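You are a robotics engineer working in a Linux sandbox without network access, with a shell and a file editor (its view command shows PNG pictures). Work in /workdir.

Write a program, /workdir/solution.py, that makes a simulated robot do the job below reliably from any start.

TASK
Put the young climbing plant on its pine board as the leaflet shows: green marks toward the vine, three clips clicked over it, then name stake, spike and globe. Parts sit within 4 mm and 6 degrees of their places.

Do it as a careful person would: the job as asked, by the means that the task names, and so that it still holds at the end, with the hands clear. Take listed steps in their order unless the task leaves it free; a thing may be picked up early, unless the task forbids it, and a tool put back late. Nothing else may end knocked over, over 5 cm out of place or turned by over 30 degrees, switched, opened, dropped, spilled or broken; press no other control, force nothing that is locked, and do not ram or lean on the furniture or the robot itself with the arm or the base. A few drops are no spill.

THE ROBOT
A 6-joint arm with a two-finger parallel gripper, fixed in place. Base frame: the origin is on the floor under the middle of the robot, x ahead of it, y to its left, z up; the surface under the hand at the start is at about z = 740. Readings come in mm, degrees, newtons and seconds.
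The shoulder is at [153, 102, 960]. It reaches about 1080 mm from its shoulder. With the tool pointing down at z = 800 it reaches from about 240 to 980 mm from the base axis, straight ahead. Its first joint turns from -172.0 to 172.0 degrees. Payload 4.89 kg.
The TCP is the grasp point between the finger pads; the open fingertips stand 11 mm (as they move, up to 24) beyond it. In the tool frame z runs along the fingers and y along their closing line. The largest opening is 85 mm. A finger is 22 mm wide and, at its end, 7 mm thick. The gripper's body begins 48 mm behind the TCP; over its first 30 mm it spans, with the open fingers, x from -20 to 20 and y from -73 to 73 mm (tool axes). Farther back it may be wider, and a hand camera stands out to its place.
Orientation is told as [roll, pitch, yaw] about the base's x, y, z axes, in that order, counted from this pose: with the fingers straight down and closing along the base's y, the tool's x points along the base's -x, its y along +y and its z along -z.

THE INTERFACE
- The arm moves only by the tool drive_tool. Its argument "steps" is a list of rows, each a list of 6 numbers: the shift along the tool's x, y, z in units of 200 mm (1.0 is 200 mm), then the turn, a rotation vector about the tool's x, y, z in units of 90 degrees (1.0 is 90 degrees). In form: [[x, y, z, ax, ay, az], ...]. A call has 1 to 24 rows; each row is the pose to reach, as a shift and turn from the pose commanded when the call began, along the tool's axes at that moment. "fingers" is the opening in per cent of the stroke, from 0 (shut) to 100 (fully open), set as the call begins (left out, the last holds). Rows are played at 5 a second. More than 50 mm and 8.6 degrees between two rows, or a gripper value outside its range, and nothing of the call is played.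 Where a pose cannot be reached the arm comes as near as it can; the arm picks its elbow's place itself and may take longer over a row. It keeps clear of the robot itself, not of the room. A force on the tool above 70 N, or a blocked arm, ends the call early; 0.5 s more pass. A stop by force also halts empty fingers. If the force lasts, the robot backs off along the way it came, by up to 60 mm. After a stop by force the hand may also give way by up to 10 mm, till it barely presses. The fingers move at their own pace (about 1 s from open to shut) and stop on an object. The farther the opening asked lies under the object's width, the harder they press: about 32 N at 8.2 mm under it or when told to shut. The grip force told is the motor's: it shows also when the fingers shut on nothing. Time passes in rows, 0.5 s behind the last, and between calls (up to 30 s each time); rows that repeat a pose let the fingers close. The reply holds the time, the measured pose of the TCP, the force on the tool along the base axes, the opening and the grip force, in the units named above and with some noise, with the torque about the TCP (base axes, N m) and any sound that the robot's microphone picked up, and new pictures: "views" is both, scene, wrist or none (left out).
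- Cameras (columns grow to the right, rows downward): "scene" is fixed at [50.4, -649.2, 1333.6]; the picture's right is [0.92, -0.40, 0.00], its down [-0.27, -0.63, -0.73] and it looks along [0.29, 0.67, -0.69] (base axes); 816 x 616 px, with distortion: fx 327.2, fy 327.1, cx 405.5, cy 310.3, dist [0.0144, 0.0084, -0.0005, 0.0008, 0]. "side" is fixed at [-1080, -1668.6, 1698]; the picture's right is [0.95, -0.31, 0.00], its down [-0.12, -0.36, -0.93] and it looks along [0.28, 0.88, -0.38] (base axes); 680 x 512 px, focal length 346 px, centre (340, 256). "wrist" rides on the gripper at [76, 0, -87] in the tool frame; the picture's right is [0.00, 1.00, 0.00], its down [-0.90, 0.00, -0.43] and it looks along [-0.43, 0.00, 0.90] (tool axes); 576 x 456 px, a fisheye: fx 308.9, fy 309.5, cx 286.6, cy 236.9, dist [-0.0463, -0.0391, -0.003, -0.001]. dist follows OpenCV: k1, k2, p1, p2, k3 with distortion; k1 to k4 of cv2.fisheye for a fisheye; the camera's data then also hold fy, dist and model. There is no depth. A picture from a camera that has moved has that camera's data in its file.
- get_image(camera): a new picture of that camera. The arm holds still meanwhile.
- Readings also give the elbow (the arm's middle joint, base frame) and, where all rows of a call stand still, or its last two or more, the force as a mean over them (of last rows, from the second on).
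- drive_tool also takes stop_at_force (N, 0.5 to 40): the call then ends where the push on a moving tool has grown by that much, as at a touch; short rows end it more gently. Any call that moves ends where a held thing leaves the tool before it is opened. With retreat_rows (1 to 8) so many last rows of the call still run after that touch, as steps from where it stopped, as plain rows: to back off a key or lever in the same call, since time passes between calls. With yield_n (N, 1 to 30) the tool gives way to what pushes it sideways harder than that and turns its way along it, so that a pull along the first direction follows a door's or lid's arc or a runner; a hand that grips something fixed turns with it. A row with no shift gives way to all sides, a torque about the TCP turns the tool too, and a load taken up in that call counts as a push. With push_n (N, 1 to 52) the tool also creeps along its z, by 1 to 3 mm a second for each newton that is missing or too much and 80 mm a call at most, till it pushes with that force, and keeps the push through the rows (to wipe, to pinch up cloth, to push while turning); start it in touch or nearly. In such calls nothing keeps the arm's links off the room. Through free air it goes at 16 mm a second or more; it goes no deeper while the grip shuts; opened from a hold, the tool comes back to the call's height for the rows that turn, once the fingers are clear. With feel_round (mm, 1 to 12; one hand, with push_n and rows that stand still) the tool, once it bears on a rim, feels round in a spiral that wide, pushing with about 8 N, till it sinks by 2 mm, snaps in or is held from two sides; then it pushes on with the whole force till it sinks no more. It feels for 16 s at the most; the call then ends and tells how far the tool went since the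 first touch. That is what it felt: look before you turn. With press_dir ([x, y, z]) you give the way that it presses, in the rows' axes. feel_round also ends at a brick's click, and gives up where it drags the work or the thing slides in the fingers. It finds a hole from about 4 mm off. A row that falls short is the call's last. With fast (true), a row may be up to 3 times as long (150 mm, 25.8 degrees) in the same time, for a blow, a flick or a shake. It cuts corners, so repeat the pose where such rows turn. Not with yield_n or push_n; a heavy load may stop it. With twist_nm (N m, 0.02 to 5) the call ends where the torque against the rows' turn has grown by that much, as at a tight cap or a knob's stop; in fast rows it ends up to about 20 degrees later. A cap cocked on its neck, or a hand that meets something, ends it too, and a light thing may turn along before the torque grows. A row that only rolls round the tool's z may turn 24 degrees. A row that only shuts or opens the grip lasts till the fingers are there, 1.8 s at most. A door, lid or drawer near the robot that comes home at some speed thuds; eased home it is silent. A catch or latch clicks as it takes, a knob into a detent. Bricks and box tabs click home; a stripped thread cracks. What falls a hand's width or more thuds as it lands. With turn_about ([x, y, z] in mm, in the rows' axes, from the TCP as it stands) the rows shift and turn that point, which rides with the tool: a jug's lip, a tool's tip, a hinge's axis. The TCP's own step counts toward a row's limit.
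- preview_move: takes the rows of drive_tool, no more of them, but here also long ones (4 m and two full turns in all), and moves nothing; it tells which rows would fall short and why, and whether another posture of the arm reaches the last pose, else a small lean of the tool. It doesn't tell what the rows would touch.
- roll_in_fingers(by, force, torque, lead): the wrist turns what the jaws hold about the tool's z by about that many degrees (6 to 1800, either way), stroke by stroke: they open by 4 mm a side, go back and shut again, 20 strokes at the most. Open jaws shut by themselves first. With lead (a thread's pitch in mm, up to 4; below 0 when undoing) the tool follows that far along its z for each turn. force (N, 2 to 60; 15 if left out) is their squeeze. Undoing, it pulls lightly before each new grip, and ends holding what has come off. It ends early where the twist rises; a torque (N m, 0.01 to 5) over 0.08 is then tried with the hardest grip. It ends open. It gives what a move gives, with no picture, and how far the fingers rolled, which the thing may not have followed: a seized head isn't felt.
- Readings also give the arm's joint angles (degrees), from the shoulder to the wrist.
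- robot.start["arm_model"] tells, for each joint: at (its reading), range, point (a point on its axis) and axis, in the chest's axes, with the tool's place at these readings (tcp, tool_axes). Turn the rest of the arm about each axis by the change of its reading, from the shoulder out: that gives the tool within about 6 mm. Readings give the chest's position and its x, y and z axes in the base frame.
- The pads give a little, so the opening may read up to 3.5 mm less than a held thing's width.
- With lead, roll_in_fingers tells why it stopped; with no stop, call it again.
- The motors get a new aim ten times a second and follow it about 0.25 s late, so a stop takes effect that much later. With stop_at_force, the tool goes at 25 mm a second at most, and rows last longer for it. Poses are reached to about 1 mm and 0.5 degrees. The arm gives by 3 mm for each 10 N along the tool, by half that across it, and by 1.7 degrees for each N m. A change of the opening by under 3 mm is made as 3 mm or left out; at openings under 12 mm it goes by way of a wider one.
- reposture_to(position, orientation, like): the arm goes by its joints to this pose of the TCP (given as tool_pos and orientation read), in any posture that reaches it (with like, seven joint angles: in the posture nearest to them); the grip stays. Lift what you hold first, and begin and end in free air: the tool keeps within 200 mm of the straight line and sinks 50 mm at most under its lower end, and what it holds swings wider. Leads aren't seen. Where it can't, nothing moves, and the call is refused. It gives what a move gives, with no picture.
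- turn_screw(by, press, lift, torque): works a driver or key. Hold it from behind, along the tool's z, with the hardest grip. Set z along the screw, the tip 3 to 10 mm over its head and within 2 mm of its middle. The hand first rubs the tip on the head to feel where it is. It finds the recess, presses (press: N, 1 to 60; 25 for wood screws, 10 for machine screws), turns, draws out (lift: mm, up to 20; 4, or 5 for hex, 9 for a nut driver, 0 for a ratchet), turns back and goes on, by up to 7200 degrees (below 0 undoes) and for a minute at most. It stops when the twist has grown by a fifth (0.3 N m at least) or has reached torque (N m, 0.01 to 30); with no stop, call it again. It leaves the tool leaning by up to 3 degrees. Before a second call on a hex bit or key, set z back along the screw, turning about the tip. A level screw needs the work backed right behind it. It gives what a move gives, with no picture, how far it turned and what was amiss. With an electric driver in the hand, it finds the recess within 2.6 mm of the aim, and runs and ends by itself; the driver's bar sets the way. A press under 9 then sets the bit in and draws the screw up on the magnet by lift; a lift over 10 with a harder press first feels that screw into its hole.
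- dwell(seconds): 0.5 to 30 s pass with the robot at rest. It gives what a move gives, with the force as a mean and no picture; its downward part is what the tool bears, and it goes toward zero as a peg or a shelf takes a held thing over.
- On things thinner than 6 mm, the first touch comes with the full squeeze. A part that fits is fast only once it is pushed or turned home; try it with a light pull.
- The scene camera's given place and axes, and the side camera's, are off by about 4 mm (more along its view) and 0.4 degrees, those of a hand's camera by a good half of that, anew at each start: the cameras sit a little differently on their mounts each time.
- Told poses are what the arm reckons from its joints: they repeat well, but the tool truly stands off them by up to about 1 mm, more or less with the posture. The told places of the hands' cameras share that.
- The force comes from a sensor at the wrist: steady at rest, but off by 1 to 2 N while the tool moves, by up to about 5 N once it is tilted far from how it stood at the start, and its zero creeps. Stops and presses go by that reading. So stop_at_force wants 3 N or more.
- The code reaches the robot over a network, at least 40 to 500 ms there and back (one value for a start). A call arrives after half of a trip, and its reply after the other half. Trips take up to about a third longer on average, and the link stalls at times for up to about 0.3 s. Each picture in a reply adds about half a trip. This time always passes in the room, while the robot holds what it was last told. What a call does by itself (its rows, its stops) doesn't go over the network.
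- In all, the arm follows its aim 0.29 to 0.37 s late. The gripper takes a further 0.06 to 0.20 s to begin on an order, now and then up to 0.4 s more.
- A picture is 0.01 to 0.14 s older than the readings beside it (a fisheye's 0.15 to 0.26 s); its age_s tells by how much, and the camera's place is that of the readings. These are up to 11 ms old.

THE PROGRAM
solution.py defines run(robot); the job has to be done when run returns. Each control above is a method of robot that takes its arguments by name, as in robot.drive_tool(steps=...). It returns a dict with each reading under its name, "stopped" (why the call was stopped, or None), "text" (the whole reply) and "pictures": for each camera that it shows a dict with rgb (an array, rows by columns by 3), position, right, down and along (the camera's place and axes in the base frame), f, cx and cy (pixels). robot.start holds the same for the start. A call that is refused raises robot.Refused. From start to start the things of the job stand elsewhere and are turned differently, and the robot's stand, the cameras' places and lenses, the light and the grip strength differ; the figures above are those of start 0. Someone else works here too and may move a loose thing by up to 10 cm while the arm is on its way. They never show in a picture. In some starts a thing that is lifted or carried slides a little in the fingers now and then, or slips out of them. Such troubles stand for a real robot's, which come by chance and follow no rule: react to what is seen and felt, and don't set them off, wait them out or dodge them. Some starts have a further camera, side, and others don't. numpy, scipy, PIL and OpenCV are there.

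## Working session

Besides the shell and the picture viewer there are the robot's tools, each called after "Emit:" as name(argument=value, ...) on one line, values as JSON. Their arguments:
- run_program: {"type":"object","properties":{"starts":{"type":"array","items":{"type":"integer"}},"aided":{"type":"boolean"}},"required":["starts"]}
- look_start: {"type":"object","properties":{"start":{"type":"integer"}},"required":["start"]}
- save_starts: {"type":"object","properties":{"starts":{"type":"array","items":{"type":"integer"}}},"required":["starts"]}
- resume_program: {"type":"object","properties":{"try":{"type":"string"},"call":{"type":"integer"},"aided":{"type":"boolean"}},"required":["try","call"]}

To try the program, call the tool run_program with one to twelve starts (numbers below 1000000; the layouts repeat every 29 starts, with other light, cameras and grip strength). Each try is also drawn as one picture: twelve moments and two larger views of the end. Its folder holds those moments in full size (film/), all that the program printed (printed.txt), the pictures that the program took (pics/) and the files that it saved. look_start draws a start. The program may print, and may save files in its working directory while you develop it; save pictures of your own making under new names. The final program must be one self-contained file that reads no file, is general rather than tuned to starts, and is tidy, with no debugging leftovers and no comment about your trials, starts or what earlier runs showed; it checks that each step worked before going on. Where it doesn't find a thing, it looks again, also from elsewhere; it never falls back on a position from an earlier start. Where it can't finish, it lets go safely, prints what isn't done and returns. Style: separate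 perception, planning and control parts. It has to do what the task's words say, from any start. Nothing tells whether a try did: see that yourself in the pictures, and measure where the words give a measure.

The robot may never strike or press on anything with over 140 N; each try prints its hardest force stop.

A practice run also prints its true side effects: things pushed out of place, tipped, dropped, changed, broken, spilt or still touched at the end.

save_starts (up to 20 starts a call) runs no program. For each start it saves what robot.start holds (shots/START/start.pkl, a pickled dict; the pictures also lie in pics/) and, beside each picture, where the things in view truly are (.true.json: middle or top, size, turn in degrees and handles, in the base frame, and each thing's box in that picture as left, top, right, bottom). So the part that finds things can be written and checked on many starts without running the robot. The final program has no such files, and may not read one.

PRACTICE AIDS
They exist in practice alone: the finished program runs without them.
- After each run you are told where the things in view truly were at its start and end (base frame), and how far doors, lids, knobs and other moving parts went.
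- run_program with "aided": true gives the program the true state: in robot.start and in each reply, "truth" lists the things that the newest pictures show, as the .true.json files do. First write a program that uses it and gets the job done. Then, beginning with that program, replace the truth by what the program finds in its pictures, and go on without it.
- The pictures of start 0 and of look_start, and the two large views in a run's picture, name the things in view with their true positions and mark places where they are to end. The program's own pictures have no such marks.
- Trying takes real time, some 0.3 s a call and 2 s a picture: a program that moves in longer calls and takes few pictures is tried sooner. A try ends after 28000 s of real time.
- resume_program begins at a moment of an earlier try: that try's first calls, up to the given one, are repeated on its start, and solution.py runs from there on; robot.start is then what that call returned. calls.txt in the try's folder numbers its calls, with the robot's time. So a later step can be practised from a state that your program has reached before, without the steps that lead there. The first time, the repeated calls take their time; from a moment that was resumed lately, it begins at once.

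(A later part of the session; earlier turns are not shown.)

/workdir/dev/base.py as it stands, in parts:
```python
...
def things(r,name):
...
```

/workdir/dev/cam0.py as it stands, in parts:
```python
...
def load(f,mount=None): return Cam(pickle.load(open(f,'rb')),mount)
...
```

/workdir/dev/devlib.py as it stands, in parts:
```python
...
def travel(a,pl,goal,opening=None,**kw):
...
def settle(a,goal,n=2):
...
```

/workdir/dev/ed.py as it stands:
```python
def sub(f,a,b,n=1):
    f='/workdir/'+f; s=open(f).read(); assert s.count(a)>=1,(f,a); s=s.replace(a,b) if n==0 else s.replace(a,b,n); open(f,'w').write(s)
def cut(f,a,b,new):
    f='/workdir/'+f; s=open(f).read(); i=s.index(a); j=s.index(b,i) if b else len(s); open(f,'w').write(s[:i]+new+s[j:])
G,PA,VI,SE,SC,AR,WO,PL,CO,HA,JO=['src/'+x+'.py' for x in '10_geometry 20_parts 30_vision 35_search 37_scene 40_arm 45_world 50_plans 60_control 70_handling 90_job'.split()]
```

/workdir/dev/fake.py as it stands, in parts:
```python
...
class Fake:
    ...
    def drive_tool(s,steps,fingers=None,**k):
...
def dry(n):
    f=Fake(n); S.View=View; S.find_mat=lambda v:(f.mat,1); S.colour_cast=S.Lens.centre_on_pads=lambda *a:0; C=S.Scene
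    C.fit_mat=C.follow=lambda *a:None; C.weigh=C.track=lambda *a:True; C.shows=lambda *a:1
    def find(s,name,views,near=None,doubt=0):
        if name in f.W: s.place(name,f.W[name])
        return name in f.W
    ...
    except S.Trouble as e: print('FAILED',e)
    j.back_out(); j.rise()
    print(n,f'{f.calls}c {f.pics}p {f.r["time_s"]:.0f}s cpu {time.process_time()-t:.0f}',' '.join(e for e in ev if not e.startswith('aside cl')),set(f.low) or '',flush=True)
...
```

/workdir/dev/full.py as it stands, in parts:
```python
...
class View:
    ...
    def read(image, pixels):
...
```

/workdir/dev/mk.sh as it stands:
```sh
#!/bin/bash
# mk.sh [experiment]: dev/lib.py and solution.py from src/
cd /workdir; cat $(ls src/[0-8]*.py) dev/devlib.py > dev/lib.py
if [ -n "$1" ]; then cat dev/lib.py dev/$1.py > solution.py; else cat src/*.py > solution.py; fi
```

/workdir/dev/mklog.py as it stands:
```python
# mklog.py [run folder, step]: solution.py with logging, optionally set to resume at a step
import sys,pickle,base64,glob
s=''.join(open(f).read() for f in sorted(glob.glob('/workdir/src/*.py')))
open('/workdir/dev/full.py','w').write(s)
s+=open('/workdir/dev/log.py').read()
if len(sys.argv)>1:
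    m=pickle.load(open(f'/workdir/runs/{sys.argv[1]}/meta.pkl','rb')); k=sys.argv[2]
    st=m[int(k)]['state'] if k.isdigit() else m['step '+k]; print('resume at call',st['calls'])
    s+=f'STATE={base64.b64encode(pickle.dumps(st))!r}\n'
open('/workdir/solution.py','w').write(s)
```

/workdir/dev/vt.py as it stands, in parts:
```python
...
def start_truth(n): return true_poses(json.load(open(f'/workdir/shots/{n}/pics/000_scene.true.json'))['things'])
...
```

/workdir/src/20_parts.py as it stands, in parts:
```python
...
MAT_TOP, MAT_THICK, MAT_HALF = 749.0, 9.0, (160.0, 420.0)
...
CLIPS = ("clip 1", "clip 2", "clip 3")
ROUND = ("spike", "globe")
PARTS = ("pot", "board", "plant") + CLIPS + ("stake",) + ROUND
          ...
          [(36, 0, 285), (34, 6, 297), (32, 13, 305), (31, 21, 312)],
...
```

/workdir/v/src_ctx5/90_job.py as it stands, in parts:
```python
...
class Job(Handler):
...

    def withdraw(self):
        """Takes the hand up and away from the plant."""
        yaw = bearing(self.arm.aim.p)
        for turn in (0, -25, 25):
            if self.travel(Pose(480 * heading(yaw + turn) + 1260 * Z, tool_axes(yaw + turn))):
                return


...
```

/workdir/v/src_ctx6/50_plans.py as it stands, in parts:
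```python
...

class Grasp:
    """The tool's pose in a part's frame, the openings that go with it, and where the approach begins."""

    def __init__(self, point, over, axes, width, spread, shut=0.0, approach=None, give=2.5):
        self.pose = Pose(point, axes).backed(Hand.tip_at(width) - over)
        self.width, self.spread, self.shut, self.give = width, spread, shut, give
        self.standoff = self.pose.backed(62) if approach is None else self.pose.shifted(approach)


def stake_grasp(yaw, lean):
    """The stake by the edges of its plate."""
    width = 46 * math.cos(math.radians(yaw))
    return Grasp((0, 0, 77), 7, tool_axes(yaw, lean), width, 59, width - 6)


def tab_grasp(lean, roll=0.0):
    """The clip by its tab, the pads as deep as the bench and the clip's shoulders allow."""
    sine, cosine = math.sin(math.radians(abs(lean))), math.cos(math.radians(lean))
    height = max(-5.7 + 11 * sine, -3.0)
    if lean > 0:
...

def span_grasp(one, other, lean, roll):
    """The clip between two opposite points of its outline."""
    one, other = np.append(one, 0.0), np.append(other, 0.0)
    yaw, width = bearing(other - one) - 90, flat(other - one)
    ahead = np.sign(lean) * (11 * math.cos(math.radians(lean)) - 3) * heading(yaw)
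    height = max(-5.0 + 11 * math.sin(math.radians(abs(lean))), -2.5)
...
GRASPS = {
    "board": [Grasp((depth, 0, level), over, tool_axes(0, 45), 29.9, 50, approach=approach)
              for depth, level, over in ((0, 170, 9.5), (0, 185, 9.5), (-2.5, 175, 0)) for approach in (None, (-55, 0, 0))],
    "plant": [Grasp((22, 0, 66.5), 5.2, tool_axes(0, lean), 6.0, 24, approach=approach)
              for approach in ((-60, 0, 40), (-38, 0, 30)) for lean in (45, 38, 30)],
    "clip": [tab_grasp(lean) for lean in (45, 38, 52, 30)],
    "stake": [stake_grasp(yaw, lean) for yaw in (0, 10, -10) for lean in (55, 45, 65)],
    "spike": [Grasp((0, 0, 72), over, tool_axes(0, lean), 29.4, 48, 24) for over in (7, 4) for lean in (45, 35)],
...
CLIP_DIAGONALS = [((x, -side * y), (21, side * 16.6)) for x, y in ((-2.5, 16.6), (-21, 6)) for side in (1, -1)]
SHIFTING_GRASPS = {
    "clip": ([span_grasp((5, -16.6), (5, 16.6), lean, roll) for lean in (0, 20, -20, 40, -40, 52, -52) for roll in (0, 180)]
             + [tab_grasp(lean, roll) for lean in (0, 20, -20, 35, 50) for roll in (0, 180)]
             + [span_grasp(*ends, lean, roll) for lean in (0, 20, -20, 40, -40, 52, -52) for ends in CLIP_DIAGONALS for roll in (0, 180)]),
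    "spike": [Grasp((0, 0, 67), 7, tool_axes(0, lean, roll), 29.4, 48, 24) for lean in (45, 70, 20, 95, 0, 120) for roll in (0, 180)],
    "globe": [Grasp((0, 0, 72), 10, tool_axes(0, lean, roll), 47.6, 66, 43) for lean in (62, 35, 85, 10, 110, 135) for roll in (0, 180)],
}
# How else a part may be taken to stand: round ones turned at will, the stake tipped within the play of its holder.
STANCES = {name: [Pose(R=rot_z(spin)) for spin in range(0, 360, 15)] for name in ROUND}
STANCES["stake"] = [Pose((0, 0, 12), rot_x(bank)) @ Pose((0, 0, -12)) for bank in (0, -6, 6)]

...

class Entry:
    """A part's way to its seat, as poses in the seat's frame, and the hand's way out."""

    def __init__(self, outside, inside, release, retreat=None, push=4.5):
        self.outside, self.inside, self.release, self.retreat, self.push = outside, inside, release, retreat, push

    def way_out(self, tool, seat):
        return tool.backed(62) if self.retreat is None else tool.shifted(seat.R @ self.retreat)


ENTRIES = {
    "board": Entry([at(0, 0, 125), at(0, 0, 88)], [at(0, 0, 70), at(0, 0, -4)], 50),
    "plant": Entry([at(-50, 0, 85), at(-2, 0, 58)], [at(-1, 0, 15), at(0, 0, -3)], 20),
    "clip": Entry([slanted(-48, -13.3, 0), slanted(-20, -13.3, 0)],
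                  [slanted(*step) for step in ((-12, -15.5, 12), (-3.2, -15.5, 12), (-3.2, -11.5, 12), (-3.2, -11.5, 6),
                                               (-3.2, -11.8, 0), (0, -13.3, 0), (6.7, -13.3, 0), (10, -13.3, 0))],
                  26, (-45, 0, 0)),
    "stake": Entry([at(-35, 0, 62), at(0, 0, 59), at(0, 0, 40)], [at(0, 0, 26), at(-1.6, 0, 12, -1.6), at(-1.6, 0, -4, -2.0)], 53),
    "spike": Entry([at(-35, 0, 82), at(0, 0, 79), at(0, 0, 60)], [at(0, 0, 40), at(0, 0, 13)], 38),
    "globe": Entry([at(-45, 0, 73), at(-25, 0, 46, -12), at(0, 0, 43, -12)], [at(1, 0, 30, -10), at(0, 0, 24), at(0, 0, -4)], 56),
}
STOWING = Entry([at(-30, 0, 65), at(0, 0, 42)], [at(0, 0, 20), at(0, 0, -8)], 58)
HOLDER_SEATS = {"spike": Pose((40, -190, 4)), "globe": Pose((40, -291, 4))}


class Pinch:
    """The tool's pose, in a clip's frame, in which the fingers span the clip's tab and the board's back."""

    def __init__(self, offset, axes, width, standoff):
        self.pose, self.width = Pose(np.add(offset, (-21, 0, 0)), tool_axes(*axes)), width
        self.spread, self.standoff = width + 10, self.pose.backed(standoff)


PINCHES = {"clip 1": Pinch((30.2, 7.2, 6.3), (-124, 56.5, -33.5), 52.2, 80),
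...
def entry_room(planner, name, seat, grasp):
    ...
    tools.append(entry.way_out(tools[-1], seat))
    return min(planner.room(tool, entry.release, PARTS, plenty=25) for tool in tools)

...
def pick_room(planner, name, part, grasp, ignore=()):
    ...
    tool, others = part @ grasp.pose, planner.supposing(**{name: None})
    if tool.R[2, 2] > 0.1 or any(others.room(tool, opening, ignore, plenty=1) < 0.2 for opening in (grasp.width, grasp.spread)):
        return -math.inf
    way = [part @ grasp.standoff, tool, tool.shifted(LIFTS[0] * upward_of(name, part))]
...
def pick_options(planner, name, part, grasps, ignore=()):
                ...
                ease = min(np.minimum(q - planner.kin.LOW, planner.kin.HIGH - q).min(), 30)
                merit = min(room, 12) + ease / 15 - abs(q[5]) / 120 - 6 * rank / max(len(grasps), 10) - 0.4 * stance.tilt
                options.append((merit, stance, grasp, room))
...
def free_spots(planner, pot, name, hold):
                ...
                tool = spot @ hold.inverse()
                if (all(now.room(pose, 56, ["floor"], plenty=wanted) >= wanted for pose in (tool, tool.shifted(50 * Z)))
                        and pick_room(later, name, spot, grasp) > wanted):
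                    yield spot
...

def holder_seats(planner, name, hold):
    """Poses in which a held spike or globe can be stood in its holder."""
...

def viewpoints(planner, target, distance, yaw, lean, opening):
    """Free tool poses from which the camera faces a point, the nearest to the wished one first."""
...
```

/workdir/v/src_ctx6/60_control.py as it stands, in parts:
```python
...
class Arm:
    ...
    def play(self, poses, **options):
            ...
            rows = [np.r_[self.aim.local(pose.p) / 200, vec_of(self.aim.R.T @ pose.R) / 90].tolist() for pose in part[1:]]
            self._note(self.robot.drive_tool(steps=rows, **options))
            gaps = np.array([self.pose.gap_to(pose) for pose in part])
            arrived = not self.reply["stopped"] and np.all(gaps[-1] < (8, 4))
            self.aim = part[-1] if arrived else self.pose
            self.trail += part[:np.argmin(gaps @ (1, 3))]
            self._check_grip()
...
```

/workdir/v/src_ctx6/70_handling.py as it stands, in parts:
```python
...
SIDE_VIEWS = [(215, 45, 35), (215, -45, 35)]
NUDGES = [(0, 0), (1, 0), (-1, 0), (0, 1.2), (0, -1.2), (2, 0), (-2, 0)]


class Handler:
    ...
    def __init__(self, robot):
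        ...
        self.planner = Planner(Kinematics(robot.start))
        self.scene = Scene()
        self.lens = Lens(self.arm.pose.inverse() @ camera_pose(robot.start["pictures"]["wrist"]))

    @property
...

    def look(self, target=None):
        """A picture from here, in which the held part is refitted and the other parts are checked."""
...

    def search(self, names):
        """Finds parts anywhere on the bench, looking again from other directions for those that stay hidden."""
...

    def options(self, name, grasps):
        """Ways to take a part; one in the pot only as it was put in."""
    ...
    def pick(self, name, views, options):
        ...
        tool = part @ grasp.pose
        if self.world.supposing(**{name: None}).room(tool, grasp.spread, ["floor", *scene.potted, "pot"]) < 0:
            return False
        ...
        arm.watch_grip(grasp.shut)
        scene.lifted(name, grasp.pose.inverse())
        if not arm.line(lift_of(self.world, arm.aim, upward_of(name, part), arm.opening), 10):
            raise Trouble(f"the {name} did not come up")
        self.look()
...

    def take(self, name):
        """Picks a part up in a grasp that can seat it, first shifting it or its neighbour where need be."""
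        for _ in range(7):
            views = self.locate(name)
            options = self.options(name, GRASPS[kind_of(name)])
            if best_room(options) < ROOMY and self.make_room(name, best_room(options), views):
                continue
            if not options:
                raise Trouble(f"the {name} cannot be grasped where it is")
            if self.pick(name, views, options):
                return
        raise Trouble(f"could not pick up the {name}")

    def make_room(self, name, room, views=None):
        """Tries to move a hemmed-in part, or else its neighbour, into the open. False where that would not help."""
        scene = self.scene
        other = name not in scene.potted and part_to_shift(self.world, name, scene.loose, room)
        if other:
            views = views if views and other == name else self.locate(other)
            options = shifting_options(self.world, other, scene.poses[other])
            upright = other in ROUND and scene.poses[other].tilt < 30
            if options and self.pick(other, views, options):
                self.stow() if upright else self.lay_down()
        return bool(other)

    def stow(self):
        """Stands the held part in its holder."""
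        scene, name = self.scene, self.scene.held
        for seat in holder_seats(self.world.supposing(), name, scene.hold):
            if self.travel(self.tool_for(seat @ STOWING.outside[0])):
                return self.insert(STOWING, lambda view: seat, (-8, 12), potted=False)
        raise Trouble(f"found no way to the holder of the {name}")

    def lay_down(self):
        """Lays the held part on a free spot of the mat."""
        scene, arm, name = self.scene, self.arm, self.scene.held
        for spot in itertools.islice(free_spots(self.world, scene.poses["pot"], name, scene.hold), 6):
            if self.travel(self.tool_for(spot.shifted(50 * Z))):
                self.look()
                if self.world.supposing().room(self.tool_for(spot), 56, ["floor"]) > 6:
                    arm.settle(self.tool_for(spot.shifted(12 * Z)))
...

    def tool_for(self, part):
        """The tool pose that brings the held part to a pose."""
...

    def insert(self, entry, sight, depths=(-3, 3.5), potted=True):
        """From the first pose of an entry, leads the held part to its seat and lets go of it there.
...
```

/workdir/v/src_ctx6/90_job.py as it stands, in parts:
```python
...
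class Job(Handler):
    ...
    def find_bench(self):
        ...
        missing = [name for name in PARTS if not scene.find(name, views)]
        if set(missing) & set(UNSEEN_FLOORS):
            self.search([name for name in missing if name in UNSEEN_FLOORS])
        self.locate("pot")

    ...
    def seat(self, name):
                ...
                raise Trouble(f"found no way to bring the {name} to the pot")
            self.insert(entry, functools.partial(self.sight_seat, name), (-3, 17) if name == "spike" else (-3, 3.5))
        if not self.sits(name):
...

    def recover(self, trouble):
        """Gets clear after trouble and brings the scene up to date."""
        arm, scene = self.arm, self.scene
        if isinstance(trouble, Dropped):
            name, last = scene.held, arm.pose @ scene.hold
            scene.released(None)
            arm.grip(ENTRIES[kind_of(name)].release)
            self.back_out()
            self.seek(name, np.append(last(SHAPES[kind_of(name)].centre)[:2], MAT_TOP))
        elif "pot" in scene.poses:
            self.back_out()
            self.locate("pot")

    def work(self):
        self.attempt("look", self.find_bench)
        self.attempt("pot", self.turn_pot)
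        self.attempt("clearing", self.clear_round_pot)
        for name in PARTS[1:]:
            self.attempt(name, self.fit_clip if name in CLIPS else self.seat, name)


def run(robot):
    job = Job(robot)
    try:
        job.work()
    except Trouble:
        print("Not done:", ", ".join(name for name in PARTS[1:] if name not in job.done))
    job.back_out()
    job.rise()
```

```bash
cd /workdir/dev; cat > /tmp/e2.py <<'EOF'
from ed import *
# ---------------- plans
cut(PL,'class Grasp:','def stake_grasp','''class Grasp:
    """The tool's pose in a part's frame, the openings that go with it, and where the approach begins.

    The fingertips end `over` beyond the point; with a `dip` they may bear on the bench to get at a thin part.
    """

    def __init__(self, point, over, axes, width, spread, shut=0.0, approach=None, give=2.5, dip=0.0):
        self.pose = Pose(point, axes).backed(Hand.tip_at(width) - over)
        self.width, self.spread, self.shut, self.give, self.dip = width, spread, shut, give, dip
        self.standoff = self.pose.backed(62) if approach is None else self.pose.shifted(approach)


def board_grasp(side, level, lean, over):
    """The board by its edges from the front or the back, or by its faces from a side."""
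    width = 12.0 if side % 180 else 29.9
    return Grasp((0, 0, level), over, tool_axes(side, lean), width, width + 20)


''')
sub(PL,'''def span_grasp(one, other, lean, roll):
    """The clip between two opposite points of its outline."""''','''def span_grasp(one, other, lean, roll, short=3.0):
    """The clip between two opposite points of its outline; leaning, the pads' lower corners reach `short` past them."""''')
sub(PL,'(11 * math.cos(math.radians(lean)) - 3)','(11 * math.cos(math.radians(lean)) - short)')
cut(PL,'    "board": [Grasp((depth','    "plant": [Grasp','''    "board": ([Grasp((0, 0, level), 9.5, tool_axes(0, 45), 29.9, 50, approach=approach)
               for level in (170, 185) for approach in (None, (-55, 0, 0))]
              + [board_grasp(side, level, lean, over) for lean, over in ((45, 6), (45, -4.5), (70, 0.5), (90, 4))
                 for level in (175, 250, 120) for side in (0, 180, 90, -90)]),
''')
sub(PL,'''    "stake": [stake_grasp(yaw, lean) for yaw in (0, 10, -10) for lean in (55, 45, 65)],''',
'''    "stake": ([stake_grasp(yaw, lean) for yaw in (0, 10, -10) for lean in (55, 45, 65)]
              + [Grasp((0, 0, 76), 2.0, tool_axes(0, 90), 46, 54, 40, dip=2.5)]),''')
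sub(PL,'''SHIFTING_GRASPS = {
''','''SHIFTING_GRASPS = {
    "plant": [Grasp((0, 0, 41), 6, tool_axes(spin, lean), 51, 70, 45, give=4)
              for spin in (180, 160, 200, 140, 220, 0, 20, -20, 40, -40) for lean in (72, 62, 80)],
''')
sub(PL,'''for ends in CLIP_DIAGONALS for roll in (0, 180)]),''','''for ends in CLIP_DIAGONALS for roll in (0, 180)]
             + [span_grasp(*ends, lean, roll, 5.5) for lean in (52, -52) for ends in CLIP_DIAGONALS[2:] for roll in (0, 180)]),''')
sub(PL,'''STANCES["stake"] =''','''STANCES["clip"] = [Pose(), Pose(R=rot_x(180))]
STANCES["stake"] =''')
sub(PL,'round ones turned at will, the stake tipped within the play of its holder.','round ones turned at will, a clip upside down, the stake tipped in its holder.')
cut(PL,'class Entry:','class Pinch','''class Entry:
    """A part's way to its seat, as poses in the seat's frame, and the hand's way out.

    The fingers open by `slack` to let go; `nudge` is the step in which a missed opening is felt for; `home` are the
    heights over the seat that count as seated.
    """

    def __init__(self, outside, inside, slack, nudge, retreat=None, home=(-3, 3.5)):
        self.outside, self.inside, self.slack, self.retreat, self.home = outside, inside, slack, retreat, home
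        self.nudges = nudge * np.array([(0, 0, 0), (1, 0, 0), (-1, 0, 0), (0, 1, 0), (0, -1, 0), (2, 0, 0), (-2, 0, 0)])

    def way_out(self, tool, seat):
        return tool.backed(62) if self.retreat is None else tool.shifted(seat.R @ self.retreat)


ENTRIES = {
    "board": Entry([at(0, 0, 125), at(0, 0, 88)], [at(0, 0, 70), at(0, 0, -4)], 20, 1.1),
    "plant": Entry([at(-50, 0, 85), at(-2, 0, 58)], [at(-1, 0, 15), at(0, 0, -3)], 14, 2.5),
    "clip": Entry([slanted(-48, -13.3, 0), slanted(-20, -13.3, 0)],
                  [slanted(*step) for step in ((-12, -15.5, 12), (-3.2, -15.5, 12), (-3.2, -11.5, 12), (-3.2, -11.5, 6),
                                               (-3.2, -11.8, 0), (0, -13.3, 0), (6.7, -13.3, 0), (10, -13.3, 0))],
                  14, 1.1, (-45, 0, 0)),
    "stake": Entry([at(-35, 0, 62), at(0, 0, 59), at(0, 0, 40)],
                   [at(0, 0, 26), at(-1.6, 0, 12, -1.6), at(-1.6, 0, -4, -2.0)], 7, 2.0),
    "spike": Entry([at(-35, 0, 82), at(0, 0, 79), at(0, 0, 60)], [at(0, 0, 40), at(0, 0, 13)], 8.6, 3.5, home=(-3, 17)),
    "globe": Entry([at(-45, 0, 73), at(-25, 0, 46, -12), at(0, 0, 43, -12)],
                   [at(1, 0, 30, -10), at(0, 0, 24), at(0, 0, -4)], 8.4, 3.0),
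}
STOWING = Entry([at(0, 0, 70), at(0, 0, 42)], [at(0, 0, 20), at(0, 0, -8)], 12, 2.5, home=(-8, 10))
HOLDER_SEATS = {"plant": (31, 251, 2), "spike": (40, -190, 4), "globe": (40, -291, 4)}


''')
sub(PL,'planner.room(tool, entry.release, PARTS, plenty=25)','planner.room(tool, grasp.width + entry.slack, PARTS, plenty=25)')
sub(PL,'''    if tool.R[2, 2] > 0.1 or any(others.room(tool, opening, ignore, plenty=1) < 0.2 for opening in (grasp.width, grasp.spread)):
        return -math.inf''','''    if tool.R[2, 2] > 0.1:
        return -math.inf
    if any(others.room(tool.backed(grasp.dip), opening, ignore, plenty=1) < 0.2 for opening in (grasp.width, grasp.spread)):
        return -math.inf''')
sub(PL,'6 * rank / max(len(grasps), 10) - 0.4 * stance.tilt','6 * rank / max(len(grasps), 10) - 0.4 * (stance.tilt % 180)')
sub(PL,'''                if (all(now.room(pose, 56, ["floor"], plenty=wanted) >= wanted for pose in (tool, tool.shifted(50 * Z)))
''','''                way = (tool, tool.shifted(50 * Z), tool.backed(55))
                if (all(now.room(pose, 56, ["floor"], plenty=wanted) >= wanted for pose in way)
''')
cut(PL,'def holder_seats','def viewpoints','''def holder_seats(planner, name, hold, opening):
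    """Poses in which a held part can be stood in its holder, and be taken properly from there."""
    place, empty = planner.mat(HOLDER_SEATS[name]), planner.supposing()
    others = [thing for other, thing in planner.things.items() if other in PARTS]
    for turn in sorted(range(-165, 181, 15), key=abs):
        seat = Pose.upright(*place, bearing(place) + turn)
        tools = [seat @ pose @ hold.inverse() for pose in STOWING.outside + [Pose()]]
        if (min(BLOBS[name].placed(seat).least(thing.distance, 10) for thing in others) > 8
                and empty.room_along(tools + [tools[-1].backed(62)], opening + STOWING.slack, enough=2) > 2
                and pick_room(empty, name, seat, GRASPS[name][0]) > 2):
            yield seat


''')
# ---------------- handling
sub(HA,'''NUDGES = [(0, 0), (1, 0), (-1, 0), (0, 1.2), (0, -1.2), (2, 0), (-2, 0)]
''','''# Views all round a spot where a part may lie in any way; the heading counts from the spot's bearing.
ROUND_VIEWS = [(1.0, 60, 20), (1.0, 0, -15), (1.0, -60, 20)]
''')
sub(HA,'''        self.scene = Scene()
''','''        self.scene = Scene()
        self.origin, self.last_known = None, {}
''')
cut(HA,'    def search(self','    def options(','''    def look_round(self, name, point):
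        """Pictures of a point from three sides."""
        distance = 190 + 0.8 * SHAPES[kind_of(name)].reach
        views = [self.look_at(point, distance, bearing(point) + yaw, lean) for yaw, lean in ROUND_VIEWS]
        return [view for view in views if view]

    def search(self, name):
        """Finds a part anywhere on the bench, looking again from other directions while it stays hidden."""
        scene = self.scene
        for swing in (0, -40, 40):
            views = self.survey(swing)
            if views and (scene.find(name, views) or name != "pot" and scene.find_fallen(name, views)):
                return
            if name in self.last_known:
                point = self.last_known.pop(name)
                views = self.look_round(name, point)
                if views and scene.refind(name, views, point):
                    return
        raise Trouble(f"could not find the {name}")

    def look_closely(self, name):
        """The usual close pictures of a part, and whether they all show it at its believed pose."""
        scene, views = self.scene, []
        in_pot = name in scene.potted or name == "pot" and scene.potted
        for distance, yaw, lean in SIDE_VIEWS if in_pot else CLOSE_VIEWS[kind_of(name)]:
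            pose, point = scene.poses["pot" if in_pot else name], scene.landmark(name)
            front = pose.yaw if in_pot or name in ("plant", "stake") and pose.tilt < 30 else bearing(point)
            view = self.look_at(point, distance, front + yaw, lean, name)
            if view is not None:
                views.append(view)
                if not scene.track(name, views):
                    return [view], False
        return views, bool(views)

    def locate(self, name, thorough=False):
        """Close pictures that agree on where a part is; follows it where it has been moved or has fallen."""
        scene = self.scene
        for _ in range(5):
            if name not in scene.poses:
                self.search(name)
            point = scene.landmark(name)
            views, seen = self.look_closely(name)
            if seen and scene.is_plain(name) and not thorough:
                return views
            if name in scene.potted:
                scene.potted.remove(name)
            if not seen and views and scene.find(name, views, point) and flat(scene.landmark(name) - point) > 12:
                continue
            views += self.look_round(name, point)
            if not (views and scene.refind(name, views, point)):
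                self.search(name)
            elif flat(scene.landmark(name) - point) < 50:
                return views
        raise Trouble(f"could not get a clear look at the {name}")

''')
sub(HA,'ROUND_VIEWS = [(1.0, 60, 20), (1.0, 0, -15), (1.0, -60, 20)]','ROUND_VIEWS = [(65, 20), (0, -15), (-65, 20)]')
sub(HA,'# Views all round a spot where a part may lie in any way; the heading counts from the spot\'s bearing.','# Headings, from its bearing, and leans of the views round a spot where a part may lie in any way.')
sub(HA,'''.room(tool, grasp.spread, ["floor", *scene.potted, "pot"]) < 0''','''.room(tool, grasp.spread, ["floor", *scene.potted, "pot"]) < 0''')
sub(HA,'''        scene.lifted(name, grasp.pose.inverse())
''','''        scene.lifted(name, grasp.pose.inverse())
        self.origin = part
''')
cut(HA,'    def take(self','    def tool_for','''    def take(self, name):
        """Picks a part up in a grasp that can seat it, first shifting it or its neighbour where need be."""
        misses = 0
        for _ in range(7):
            views = self.locate(name, thorough=misses > 1)
            seat = seat_of(name, self.scene.poses)
            options = self.options(name, [grasp for grasp in GRASPS[kind_of(name)] if entry_room(self.world, name, seat, grasp) > 0])
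            if best_room(options) < ROOMY and self.make_room(name, best_room(options), views):
                continue
            if not options:
                raise Trouble(f"the {name} cannot be grasped where it is")
            if self.pick(name, views, options):
                return
            misses += 1
        raise Trouble(f"could not pick up the {name}")

    def make_room(self, name, room, views=None):
        """Tries to move a hemmed-in or fallen part, or else its neighbour, to a better place. False where that would not help."""
        scene = self.scene
        other = name not in scene.potted and part_to_shift(self.world, name, scene.loose, room)
        if other:
            views = views if views and other == name else self.locate(other)
            options = shifting_options(self.world, other, scene.poses[other])
            if options and self.pick(other, views, options):
                self.set_aside()
        return bool(other)

    def set_aside(self):
        """Stands the held part in its holder, or lays it on a free spot, or else back where it was."""
        scene, name = self.scene, self.scene.held
        for seat in holder_seats(self.world, name, scene.hold, self.arm.opening) if name in HOLDER_SEATS else ():
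            if self.travel(self.tool_for(seat @ STOWING.outside[0])):
                return self.insert(STOWING, lambda view: seat, potted=False)
        spots = free_spots(self.world, scene.poses["pot"], name, scene.hold) if name in CLIPS + ROUND else ()
        if not any(self.put_down(spot) for spot in itertools.chain(itertools.islice(spots, 6), [self.origin])):
            raise Trouble(f"found no place to put down the {name}")

    def put_down(self, spot):
        """Lowers the held part till it bears, and lets go. False where the way isn't free."""
        scene, arm = self.scene, self.arm
        upward = upward_of(scene.held, spot)
        if not self.travel(self.tool_for(spot.shifted(50 * upward))):
            return False
        self.look()
        if self.world.supposing().room(self.tool_for(spot), arm.opening + 14, ["floor"]) < 1:
            return False
        arm.settle(self.tool_for(spot.shifted(35 * upward)))
        arm.line(self.tool_for(spot), 5, stop_at_force=4)
        arm.release(arm.opening + 14)
        scene.released(arm.pose @ scene.hold)
        arm.line(arm.aim.backed(55), 12)
        return True

''')
cut(HA,'    def insert(self',None,'''    def insert(self, entry, sight, potted=True):
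        """From the first pose of an entry, leads the held part to the seat that `sight` gives, and lets go of it there."""
        scene, arm = self.scene, self.arm
        seat = sight(self.look())
        for pose in entry.outside[1:]:
            arm.settle(self.tool_for(seat @ pose))
        for nudge in entry.nudges:
            seat = sight(self.look())
            passed = [self.tool_for(seat @ entry.outside[-1].shifted(nudge))]
            arm.settle(passed[0])
            for pose in entry.inside:
                if not arm.line(self.tool_for(seat @ pose.shifted(nudge)), 4, stop_at_force=4.5):
                    break
                passed.append(arm.aim)
            if self.is_home(seat, entry, sight):
                part = arm.pose @ scene.hold
                arm.release(arm.opening + entry.slack)
                scene.released(part, potted)
                arm.line(entry.way_out(arm.aim, seat), 12)
                return
            for pose in passed[::-1]:
                arm.line(pose, 6)
        raise Trouble(f"the {scene.held} does not go in")

    def is_home(self, seat, entry, sight):
        """Whether the held part has gone deep enough; a clip is looked at for that."""
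        if self.scene.held not in CLIPS:
            return entry.home[0] < seat.local((self.arm.pose @ self.scene.hold).p)[2] < entry.home[1]
        x, y, z = sight(self.look()).local((self.arm.pose @ self.scene.hold).p)
        return x > -4.5 and abs(y) < 2 and abs(z) < 3
''')
# ---------------- job
sub(JO,'''        if set(missing) & set(UNSEEN_FLOORS):
            self.search([name for name in missing if name in UNSEEN_FLOORS])
''','''        for name in missing:
            if name in UNSEEN_FLOORS:
                self.search(name)
''')
sub(JO,'''functools.partial(self.sight_seat, name), (-3, 17) if name == "spike" else (-3, 3.5))''','''functools.partial(self.sight_seat, name))''')
cut(JO,'    def recover(self',None,'''    def recover(self, trouble):
        """Gets clear after trouble and brings the scene up to date."""
        scene = self.scene
        if isinstance(trouble, Dropped):
            return self.get_clear_of_dropped()
        self.back_out()
        if "pot" in scene.poses:
            self.locate("pot")
            if isinstance(trouble, Moved) and assembly_room(self.world, scene.poses["pot"]) < 0:
                if scene.held:
                    self.set_aside()
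                self.turn_pot()

    def get_clear_of_dropped(self):
        """Draws the hand away from a part that has left the fingers, and notes where to look for that."""
        arm, scene, name = self.arm, self.scene, self.scene.held
        last = arm.pose @ scene.hold
        seat = seat_of(name, scene.poses) if parent_of(name) in scene.poses else None
        seated = seat is not None and flat(last.p - seat.p) < 6
        scene.released(seat if seated else None, seated)
        self.last_known[name] = np.append(last(SHAPES[kind_of(name)].centre)[:2], MAT_TOP + 40)
        arm.grip(GRASPS[kind_of(name)][0].width + ENTRIES[kind_of(name)].slack)
        self.withdraw()

    def work(self):
        self.attempt("look", self.find_bench)
        self.attempt("pot", self.turn_pot)
        self.attempt("clearing", self.clear_round_pot)
        for name in PARTS[1:]:
            self.attempt(name, self.fit_clip if name in CLIPS else self.seat, name)

    def stand_clear(self):
        """Puts down whatever is still held, and takes the hand up and away."""
        for step in (self.back_out, self.set_aside, self.rise):
            try:
                if self.scene.held or step != self.set_aside:
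                    step()
            except Dropped:
                self.scene.released(None)
            except Trouble as trouble:
                print(f"Standing clear: {trouble}")


def run(robot):
    job = Job(robot)
    try:
        job.work()
    except Trouble:
        print("Not done:", ", ".join(name for name in PARTS[1:] if name not in job.done))
    job.stand_clear()
''')
sub(HA,'''    def look(self, target=None):''','''    def withdraw(self):
        """Draws the fingers slowly out from under whatever may lean on them."""
        self.back_out()

    def look(self, target=None):''')
sub(CO,'''            self._note(self.robot.drive_tool(steps=rows, **options))
''','''            try:
                self._note(self.robot.drive_tool(steps=rows, **options))
            except self.robot.Refused as refusal:
                raise Trouble(f"a move was refused: {refusal}") from refusal
''')
EOF
PYTHONPATH=. python3 /tmp/e2.py; cd ..; grep -n "shows\|NUDGES\|\.release\b" src/*.py; cat dev/devlib.py | head -60
```

```text
src/35_search.py:110:    """The pose of the grey mat on the wooden bench, x away from the robot, and how much of its rim shows."""
src/36_volume.py:33:        """The spots that at least two views show in a material and no view, or one of many, shows otherwise."""
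src/37_scene.py:189:        """Accepts the best of the fitted guesses that shows enough of its edges, above the bench and at a free place."""
src/70_handling.py:236:        arm.release(arm.opening + 14)
src/70_handling.py:261:                arm.release(arm.opening + entry.slack)

import pickle, time
def snap(a,name,cam='wrist'):
    r=a.robot.get_image(camera=cam)
    d=dict(r['pictures'][cam]); d['tool_pos']=a.reply['tool_pos']; d['orientation']=a.reply['orientation']; d['truth']=r.get('truth'); d['grip']=a.reply['grip_width']
    pickle.dump(d,open(f'{name}.pkl','wb')); return r
def show(a,tag=''):
    l=a.reply
    extra=[x for x in l['text'].split('\n') if x.split(':')[0] not in ('time_s','tool_pos','orientation','force','mean force','moment','grip_width','grasp_force','joint angles','elbow','chest position','chest axes',"joints allow a turn about the tool's z of") and not x.startswith('stopped')]
    print(tag,'t',l['time_s'],'p',l['tool_pos'],'o',l['orientation'],'F',a.force.round(1).tolist(),'w',l['grip_width'],l['grasp_force'],(l['stopped'] or '')[:50],extra)
def tr(a,*names,cam='scene'):
    r=a.robot.get_image(camera=cam); print('   truth',[(t['name'].split()[-1],t['centre'],t['yaw'],t['tilt']) for n in names for t in r['truth'] if n in t['name'] and not(n=='clip' and t['centre'][2]<800)]); return r
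def boxpts(lo,hi,s):
    g=np.stack(np.meshgrid(*[np.linspace(a,b,max(2,int((b-a)/s)+2)) for a,b in zip(lo,hi)]),-1).reshape(-1,3); return g
CAM_P=np.array([76.,0,-87.]); CAM_A=unit([-0.43,0,0.903])
def look(target,dist,yaw,lean,roll=0):
    R=tool_axes(yaw,lean,roll); return Pose(np.array(target,float)-dist*(R@CAM_A)-R@CAM_P,R)
def travel(a,pl,goal,opening=None,**kw):
    w=a.opening if opening is None else max(opening,a.opening)
    P=pl.path(a.aim,goal,w)
    if P is None: raise Trouble('no path')
    if opening is not None: kw['fingers']=opening/85*100
    ok=a.play(P+[goal],**kw)
    if not ok: show(a,'SHORT')
    return ok
def start0_world(pl):
    pl.floor=749
    T=pl.things
    T['pot']=Blob(boxpts((515,-346,760),(647,-214,865),22),14)
    T['plant']=Blob(boxpts((555,-150,760),(605,90,1078),22),14)
    T['board']=Blob(boxpts((425,-262,760),(437,130,768),15),12)
    T['stake']=Blob(boxpts((430,-645,760),(440,-610,835),15),14)
    T['globe']=Blob([(529,-553,821),(529,-553,780)],26)
    T['spike']=Blob([(668,-480,815),(668,-480,790),(668,-480,770)],20)
    T['holders']=Blob([(580,-460,768),(580,-540,768)],25)
    ff=heading(-14); ll=heading(76); up=unit(ff*193+Z*265)
    T['leaflet']=Blob([np.array([905.,-414,873])+ll*u+up*v for u in np.linspace(-210,210,15) for v in np.linspace(-165,165,12)],25)
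    T['wall']=Blob(boxpts((1050,-1000,760),(1051,500,1800),80),60)
def settle(a,goal,n=2):
    for _ in range(n):
        err=goal.p-a.pose.p; rot=goal.R@a.pose.R.T
        if np.linalg.norm(err)<0.6 and a.pose.gap_to(goal)[1]<0.4: break
        a.line(Pose(a.aim.p+err,rot@a.aim.R),step=5,rest=1)
def truth(a,*names,cam='scene'):
    r=tr(a,*names,cam=cam); return [[t for t in r['truth'] if n in t['name']] for n in names]
def grasp_at(point,depth,yaw,lean,roll=0):
    R=tool_axes(yaw,lean,roll); return Pose(np.array(point,float)-depth*R[:,2],R)
def back(P,d): return P.shifted(-d*P.R[:,2])
def world0(pl):
    start0_world(pl); T=pl.things
    T['pot']=BLOBS['pot'].placed(Pose.upright(581,-280,749)); T['plant']=BLOBS['plant'].placed(Pose.upright(571,-30.4,749,-1))
def tipgrasp(point,over,w,yaw,lean,roll=0): return grasp_at(point,Hand.tip_at(w)-over,yaw,lean,roll)
def true_poses(things):
    """name -> Pose (clips as clip0..), for things resting in their usual way"""
    out={}; k=0
    for t in things:
        n=t['name']; c=np.array(t['centre'],float); f=t['yaw']+90
        if 'nursery' in n: out['pot']=Pose.upright(c[0],c[1],749,f)
        elif 'pine' in n:
            if c[2]<800: out['board']=Pose(c,np.column_stack([-Z,heading(t['yaw']+180),heading(t['yaw']+90)]))@Pose((0,0,-200))
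```

```bash
cd /workdir; dev/mk.sh; cd dev; sed -i 's/C.weigh=C.track=lambda \*a:True; C.shows=lambda \*a:1/C.weigh=C.track=C.is_plain=lambda *a:True/; s/C.fit_mat=C.follow=lambda \*a:None/C.fit_mat=C.follow=C.swap_=lambda *a:None/; s/if name in f.W: s.place(name,f.W\[name\])/if name in f.W: s.accept(name,S.Sighting(f.W[name],[1],[99]))/; s/j.back_out(); j.rise()/j.stand_clear()/' fake.py; cat > t39.py <<'EOF'
from vt import *
body=Blob(spaced(VINE, 4.0), 3.2).joined(Blob(np.vstack([spaced(stalk, 4.0) for stalk in STALKS]), 2.0)).joined(Blob(np.vstack([leaf_points(leaf) for leaf in LEAVES]), 0.0))
for lean in (55,62,72,80):
    out=[]
    for spin in range(0,360,20):
        g=Grasp((0,0,41),6,tool_axes(spin,lean),51,70,45)
        out.append(min(Hand.at(o).distance(g.pose.backed(b).local(body.points)).min()-3 for b in (0,15,30,45,62) for o in (51,70)))
    print(lean,np.round(out).astype(int))
for n in range(0,29,3):
    st=pickle.load(open(f'/workdir/shots/{n}/start.pkl','rb')); W=start_truth(n); sc=Scene(); sc.mat=W.pop('mat')
    sc.poses={('clip '+str(int(k[4])+1) if k.startswith('clip') else k):v for k,v in W.items()}
    pl=Planner(Kinematics(st)); pl.learn(sc); pot=best_pot_pose(pl,sc.poses['pot']); sc.poses['pot']=pot; pl.learn(sc); F=finished(pot)
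    b=[entry_room(pl,'board',F['board'],board_grasp(side,175,lean,0)) for lean in (45,70,90) for side in (0,180,90,-90)]
    p2=once_planted(pl,pot)
    print(n,round(wrap(pot.yaw-bearing(pot.p))),round(flat(pot.p)),'board',np.round(b),'stake',round(entry_room(p2,'stake',F['stake'],GRASPS['stake'][-1]),1))
F=finished(Pose()); g=GRASPS['stake'][-1]; e=ENTRIES['stake']
for name in PARTS[:6]:
    B=BLOBS[kind_of(name)].placed(F[name]); print(name,[round(float((Hand.at(53).distance((F['stake']@p@g.pose).local(B.points))-B.radius).min()),1) for p in e.outside+e.inside])
g=GRASPS['stake'][0]
for name in PARTS[:3]:
    B=BLOBS[kind_of(name)].placed(F[name]); print(name,[round(float((Hand.at(53).distance((F['stake']@p@g.pose).local(B.points))-B.radius).min()),1) for p in e.outside+e.inside])
EOF
OMP_NUM_THREADS=1 python3 t39.py
```

```text
55 [ 23  19   1 -12 -13 -30 -28 -15  -7   3   3 -12 -22 -30 -18 -13  -6  10]
62 [ 23  19   7  -9 -13 -23 -25 -14   0   9   7 -10 -19 -30 -20 -13  -1  16]
72 [ 23  19  15   1 -11 -24 -20  -9  10  18  13  -1 -11 -30 -13  -7   9  19]
80 [ 22  18  14  11  -1 -16 -13   4  17  22  17   8  -7 -26  -6   5  14  18]
0 83 645 board [ 25.  25. -inf  25.  25.   3. -inf  25. -inf -inf -inf -inf] stake -inf
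3 89 753 board [ 25.  25. -inf  25.  25.  -3. -inf  25. -inf -inf -inf   5.] stake -inf
6 92 764 board [ 25.  25. -inf  25.  25. -12. -inf  25. -inf -inf -inf   5.] stake -inf
9 89 792 board [ 25.  14. -inf  25.  25. -13. -inf  25. -inf -inf -inf  -0.] stake -inf
12 83 631 board [ 25.  25. -inf  25.  25.  15. -inf  25. -inf -inf -inf -inf] stake -inf
15 92 676 board [ 25.  25. -inf  25.  25.   1. -inf  25. -inf -inf -inf -inf] stake -inf
18 86 798 board [ 25.  25. -inf  25.  25.  -5. -inf  11. -inf -inf -inf   6.] stake -inf
21 86 832 board [ 25.  25. -inf  25.  25.  -6. -inf  22. -inf -inf -inf   5.] stake -inf
24 116 715 board [ 25. -25. -inf  25.  25. -43. -inf  25. -inf -inf -inf  25.] stake -inf
27 92 760 board [ 25.  25. -inf  25.  25. -14. -inf  25. -inf -inf -inf   5.] stake -inf
pot [72.8, 47.1, 46.5, 32.5, 17.3, 1.0]
board [87.2, 52.2, 52.2, 52.2, 55.7, 56.1]
plant [58.2, 37.3, 28.9, 21.6, 21.3, 20.8]
clip 1 [63.0, 29.9, 24.7, 24.7, 28.6, 31.0]
clip 2 [61.3, 29.9, 43.5, 55.5, 69.9, 84.9]
clip 3 [102.9, 90.1, 108.5, 122.1, 133.6, 135.7]
pot [76.7, 73.7, 54.7, 40.8, 26.6, 10.7]
board [77.0, 42.0, 42.0, 42.0, 45.9, 46.5]
plant [52.8, 31.0, 30.6, 22.6, 18.0, 12.5]
```

```bash
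cd /workdir; cat dev/mklog.py >/dev/null; python3 - <<'EOF'
import re
s=open('/workdir/dev/mklog.py').read()
s='''# mklog.py [run folder, step] [-x experiment]: solution.py with logging, optionally set to resume at a step
import sys,pickle,base64,glob
A=sys.argv[1:]; extra=''
if '-x' in A: i=A.index('-x'); extra=open(f'/workdir/dev/{A[i+1]}.py').read()+'\\n'+'\\n'.join(A[i+2:])+'\\n'; A=A[:i]
s=''.join(open(f).read() for f in sorted(glob.glob('/workdir/src/*.py')))
open('/workdir/dev/full.py','w').write(s)
s+=open('/workdir/dev/log.py').read()
if A:
    m=pickle.load(open(f'/workdir/runs/{A[0]}/meta.pkl','rb')); k=A[1]
    st=m[int(k)]['state'] if k.isdigit() else m['step '+k]; print('resume at call',st['calls'])
    s+=f'STATE={base64.b64encode(pickle.dumps(st))!r}\\n'
open('/workdir/solution.py','w').write(s+extra)
'''
open('/workdir/dev/mklog.py','w').write(s)
EOF
grep -n "" runs/034_start1/calls.txt | sed -n 74,84p | cut -c1-150; python3 - <<'EOF'
import pickle
m=pickle.load(open('/workdir/runs/034_start1/meta.pkl','rb')); print([k for k in m][20:45])
EOF
ls runs/035* runs/036*; cat runs/036*/printed.txt | head -20; ls dev/*.py | tail -30; cat dev/e3[0-9].py | tail -40
```

```text
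74:74 180.5 s drive_tool
75:75 180.7 s get_image
76:76 182.8 s drive_tool
77:77 183.9 s drive_tool
78:78 185.1 s drive_tool
79:79 187.3 s drive_tool
80:80 189.3 s drive_tool
81:81 191.3 s drive_tool
82:82 193.3 s drive_tool
83:83 196.7 s drive_tool
84:84 198.7 s drive_tool
[58, 62, 70, 'step plant', 72, 75, 85, 87, 89, 91, 93, 95, 97, 99, 101, 103, 105, 107, 109, 111]
runs/035_start1:
calls.txt
film
film.png
pics
printed.txt
solution.py

runs/036_start1:
calls.txt
film
film.png
pics
printed.txt
solution.py
[('young climbing plant', [555.0, 230.0, 907.0], -99.0, 30)]
[('young climbing plant', [559.0, 221.0, 904.0], -91.0, 32)]
time_s: 196.7
tool_pos: [558.9, 255.5, 892.0]
orientation: [0.3, -45.1, 43.4]
force: [-0.2, -1.5, -0.6]
mean force: [-0.33, -1.19, -0.41]
moment: [0.25, -0.1, 0.06]
grip_width: 19.9
grasp_force: 0.1
joint angles: [0.4, 18.8, 0.0, 137.4, 192.3, 60.8, -33.5]
elbow: [196.9, 8.3, 1362.1]
joints allow a turn about the tool's z of: [200.0, -140.0]
chest position: [0.0, -0.0, 959.9]
chest axes: [[1.0, 0.0, 0.0], [0.0, 1.0, 0.0], [0.0, 0.0, 1.0]]
[('young climbing plant', [567.0, 182.0, 885.0], -94.0, 44)]
time_s: 199.2
tool_pos: [522.2, 221.2, 940.9]
orientation: [0.4, -45.2, 43.4]
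force: [-0.8, -0.6, -0.9]
dev/t17.py
dev/t2.py
dev/t20.py
dev/t21.py
dev/t22.py
dev/t23.py
dev/t24.py
dev/t25.py
dev/t26.py
dev/t27.py
dev/t28.py
dev/t29.py
dev/t3.py
dev/t30.py
dev/t31.py
dev/t32.py
dev/t33.py
dev/t34.py
dev/t35.py
dev/t36.py
dev/t37.py
dev/t38.py
dev/t39.py
dev/t4.py
dev/t5.py
dev/t6.py
dev/t7.py
dev/t8.py
dev/t9.py
dev/vt.pycat: 'dev/e3[0-9].py': No such file or directory
```

```bash
cd /workdir; ls runs/036_start1/pics; cat runs/036_start1/solution.py | tail -20; python3 - <<'EOF'
import cv2,glob,numpy as np
fs=sorted(glob.glob('/workdir/runs/036_start1/pics/*scene.png'))[-3:]
ims=[cv2.imread(f) for f in fs]; print(fs,ims[0].shape)
ims=[cv2.resize(i[60:360,250:600],None,fx=1.4,fy=1.4) for i in ims]
cv2.imwrite('/workdir/v/a.png',np.hstack(ims))
EOF
```

```text
105_scene.json
105_scene.png
106_wrist.json
106_wrist.png
108_scene.json
108_scene.png
110_scene.json
110_scene.png
112_scene.json
112_scene.png
113_wrist.json
113_wrist.png
        n=t['name']; c=np.array(t['centre'],float); f=t['yaw']+90
        if 'nursery' in n: out['pot']=Pose.upright(c[0],c[1],749,f)
        elif 'pine' in n:
            if c[2]<800: out['board']=Pose(c,np.column_stack([-Z,heading(t['yaw']+180),heading(t['yaw']+90)]))@Pose((0,0,-200))
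        elif 'climbing' in n: out['plant']=Pose.upright(*(c-8*heading(f))[:2],c[2]-169,f)
        elif 'name' in n: out['stake']=Pose.upright(c[0],c[1],c[2]-44,f)
        elif 'spike' in n: out['spike']=Pose.upright(c[0],c[1],c[2]-39) if t['tilt']<30 else Pose(c,rot_z(t['yaw']+90)@rot_y(82))@Pose((0,0,-39))
        elif 'globe' in n: out['globe']=Pose.upright(c[0],c[1],c[2]-48)
        elif 'clip' in n: out[f'clip{k}']=Pose(c,rot_z(f)@rot_y(90-t['tilt'])); k+=1
    if 'board' in out:
        b=out['board']; y=bearing(b.R[:,2])-90; out['mat']=Pose.upright(*b((0,0,200))[:2],749,y)@Pose((109,-210,0))
    return out
def run(robot):
    for k in range(3):
        r=robot.get_image(camera='scene'); print([(t['name'],t['centre'],t['yaw'],t['tilt']) for t in r['truth'] if 'climb' in t['name']])
        if k==0: robot.get_image(camera='wrist')
        if k==0: robot.dwell(seconds=2)
        if k==1: print(robot.drive_tool(steps=[[0]*6]*4,fingers=24)['text'])
    r=robot.drive_tool(steps=[[0,0,-0.05*k,0,0,0] for k in range(1,8)]); print(r['text'])
    r=robot.get_image(camera='scene'); print([(t['name'],t['centre'],t['yaw'],t['tilt']) for t in r['truth'] if 'climb' in t['name']]); robot.get_image(camera='wrist')
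['/workdir/runs/036_start1/pics/108_scene.png', '/workdir/runs/036_start1/pics/110_scene.png', '/workdir/runs/036_start1/pics/112_scene.png'] (616, 816, 3)
```

View /workdir/v/a.png

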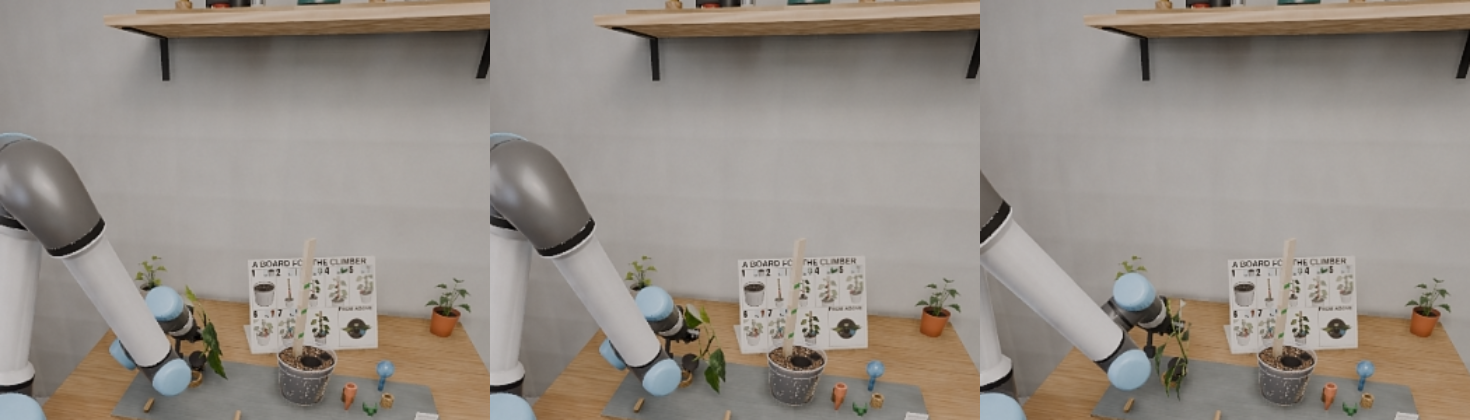

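```bash
cd /workdir; python3 - <<'EOF'
import cv2,glob,numpy as np
ims=[cv2.imread(f'/workdir/runs/036_start1/pics/{k}_wrist.png') for k in (106,113)]
cv2.imwrite('/workdir/v/a.png',np.hstack(ims))
EOF
cat runs/036*/printed.txt | tail -14 | cut -c1-200; ls shots/1/pics; python3 -c "
import json
for t in json.load(open('/workdir/shots/1/pics/000_scene.true.json'))['things']: print(t)" | cut -c1-260
```

```text
[('young climbing plant', [567.0, 182.0, 885.0], -94.0, 44)]
time_s: 199.2
tool_pos: [522.2, 221.2, 940.9]
orientation: [0.4, -45.2, 43.4]
force: [-0.8, -0.6, -0.9]
moment: [0.19, -0.13, -0.04]
grip_width: 19.9
grasp_force: 0.1
joint angles: [-5.5, 3.8, 0.0, 142.9, 179.9, 57.4, -39.1]
elbow: [89.0, 4.0, 1384.0]
joints allow a turn about the tool's z of: [210.0, -130.0]
chest position: [0.0, -0.0, 959.9]
chest axes: [[1.0, 0.0, 0.0], [0.0, 1.0, 0.0], [0.0, 0.0, 1.0]]
[('young climbing plant', [512.0, 168.0, 915.0], -138.0, 36)]
000_scene.json
000_scene.png
000_scene.true.json
000_side.json
000_side.png
000_side.true.json
000_wrist.json
000_wrist.png
000_wrist.true.json
{'name': 'filled nursery pot', 'centre': [784.0, 34.0, 811.0], 'size': [154.0, 154.0, 125.0], 'yaw': 38.0, 'tilt': 0, 'foot_top_z': [749.0, 874.0], 'box': [447, 303, 491, 350]}
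{'name': 'notched pine board', 'centre': [480.0, 125.0, 767.0], 'size': [30.0, 400.0, 12.0], 'yaw': 44.0, 'tilt': 0, 'foot_top_z': [761.0, 773.0], 'box': [334, 340, 442, 363]}
{'name': 'young climbing plant', 'centre': [559.0, 256.0, 918.0], 'size': [256.0, 68.0, 338.0], 'yaw': -46.0, 'tilt': 0, 'foot_top_z': [749.0, 1087.0], 'box': [356, 251, 420, 332]}
{'name': 'white name stake', 'centre': [883.0, -265.0, 797.0], 'size': [46.0, 2.0, 88.0], 'yaw': -46.0, 'tilt': 3, 'foot_top_z': [753.0, 841.0], 'box': [545, 354, 563, 371]}
{'name': 'clay watering spike', 'centre': [833.0, -85.0, 788.0], 'size': [30.0, 29.0, 78.0], 'yaw': -22.0, 'tilt': 0, 'foot_top_z': [749.0, 827.0], 'box': [496, 333, 505, 353]}
{'name': 'blue watering globe', 'centre': [978.0, -77.0, 797.0], 'size': [48.0, 48.0, 96.0], 'yaw': -19.0, 'tilt': 0, 'foot_top_z': [749.0, 845.0], 'box': [519, 317, 532, 340]}
{'name': 'green vine clip', 'centre': [619.0, -83.0, 756.0], 'size': [33.0, 14.0, 42.0], 'yaw': -108.0, 'tilt': 90, 'foot_top_z': [749.0, 763.0], 'box': [447, 367, 461, 378]}
{'name': 'green vine clip', 'centre': [889.0, -312.0, 756.0], 'size': [33.0, 14.0, 42.0], 'yaw': 103.0, 'tilt': 90, 'foot_top_z': [749.0, 763.0], 'box': [554, 377, 569, 390]}
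{'name': 'green vine clip', 'centre': [879.0, -123.0, 756.0], 'size': [33.0, 14.0, 42.0], 'yaw': -48.0, 'tilt': 90, 'foot_top_z': [749.0, 763.0], 'box': [509, 347, 520, 358]}
{'name': 'staking kit board', 'centre': [705.0, 50.0, 761.0], 'size': [840.0, 320.0, 43.0], 'yaw': -46.0, 'tilt': 0, 'foot_top_z': [740.0, 783.0], 'box': [329, 311, 575, 396]}
```

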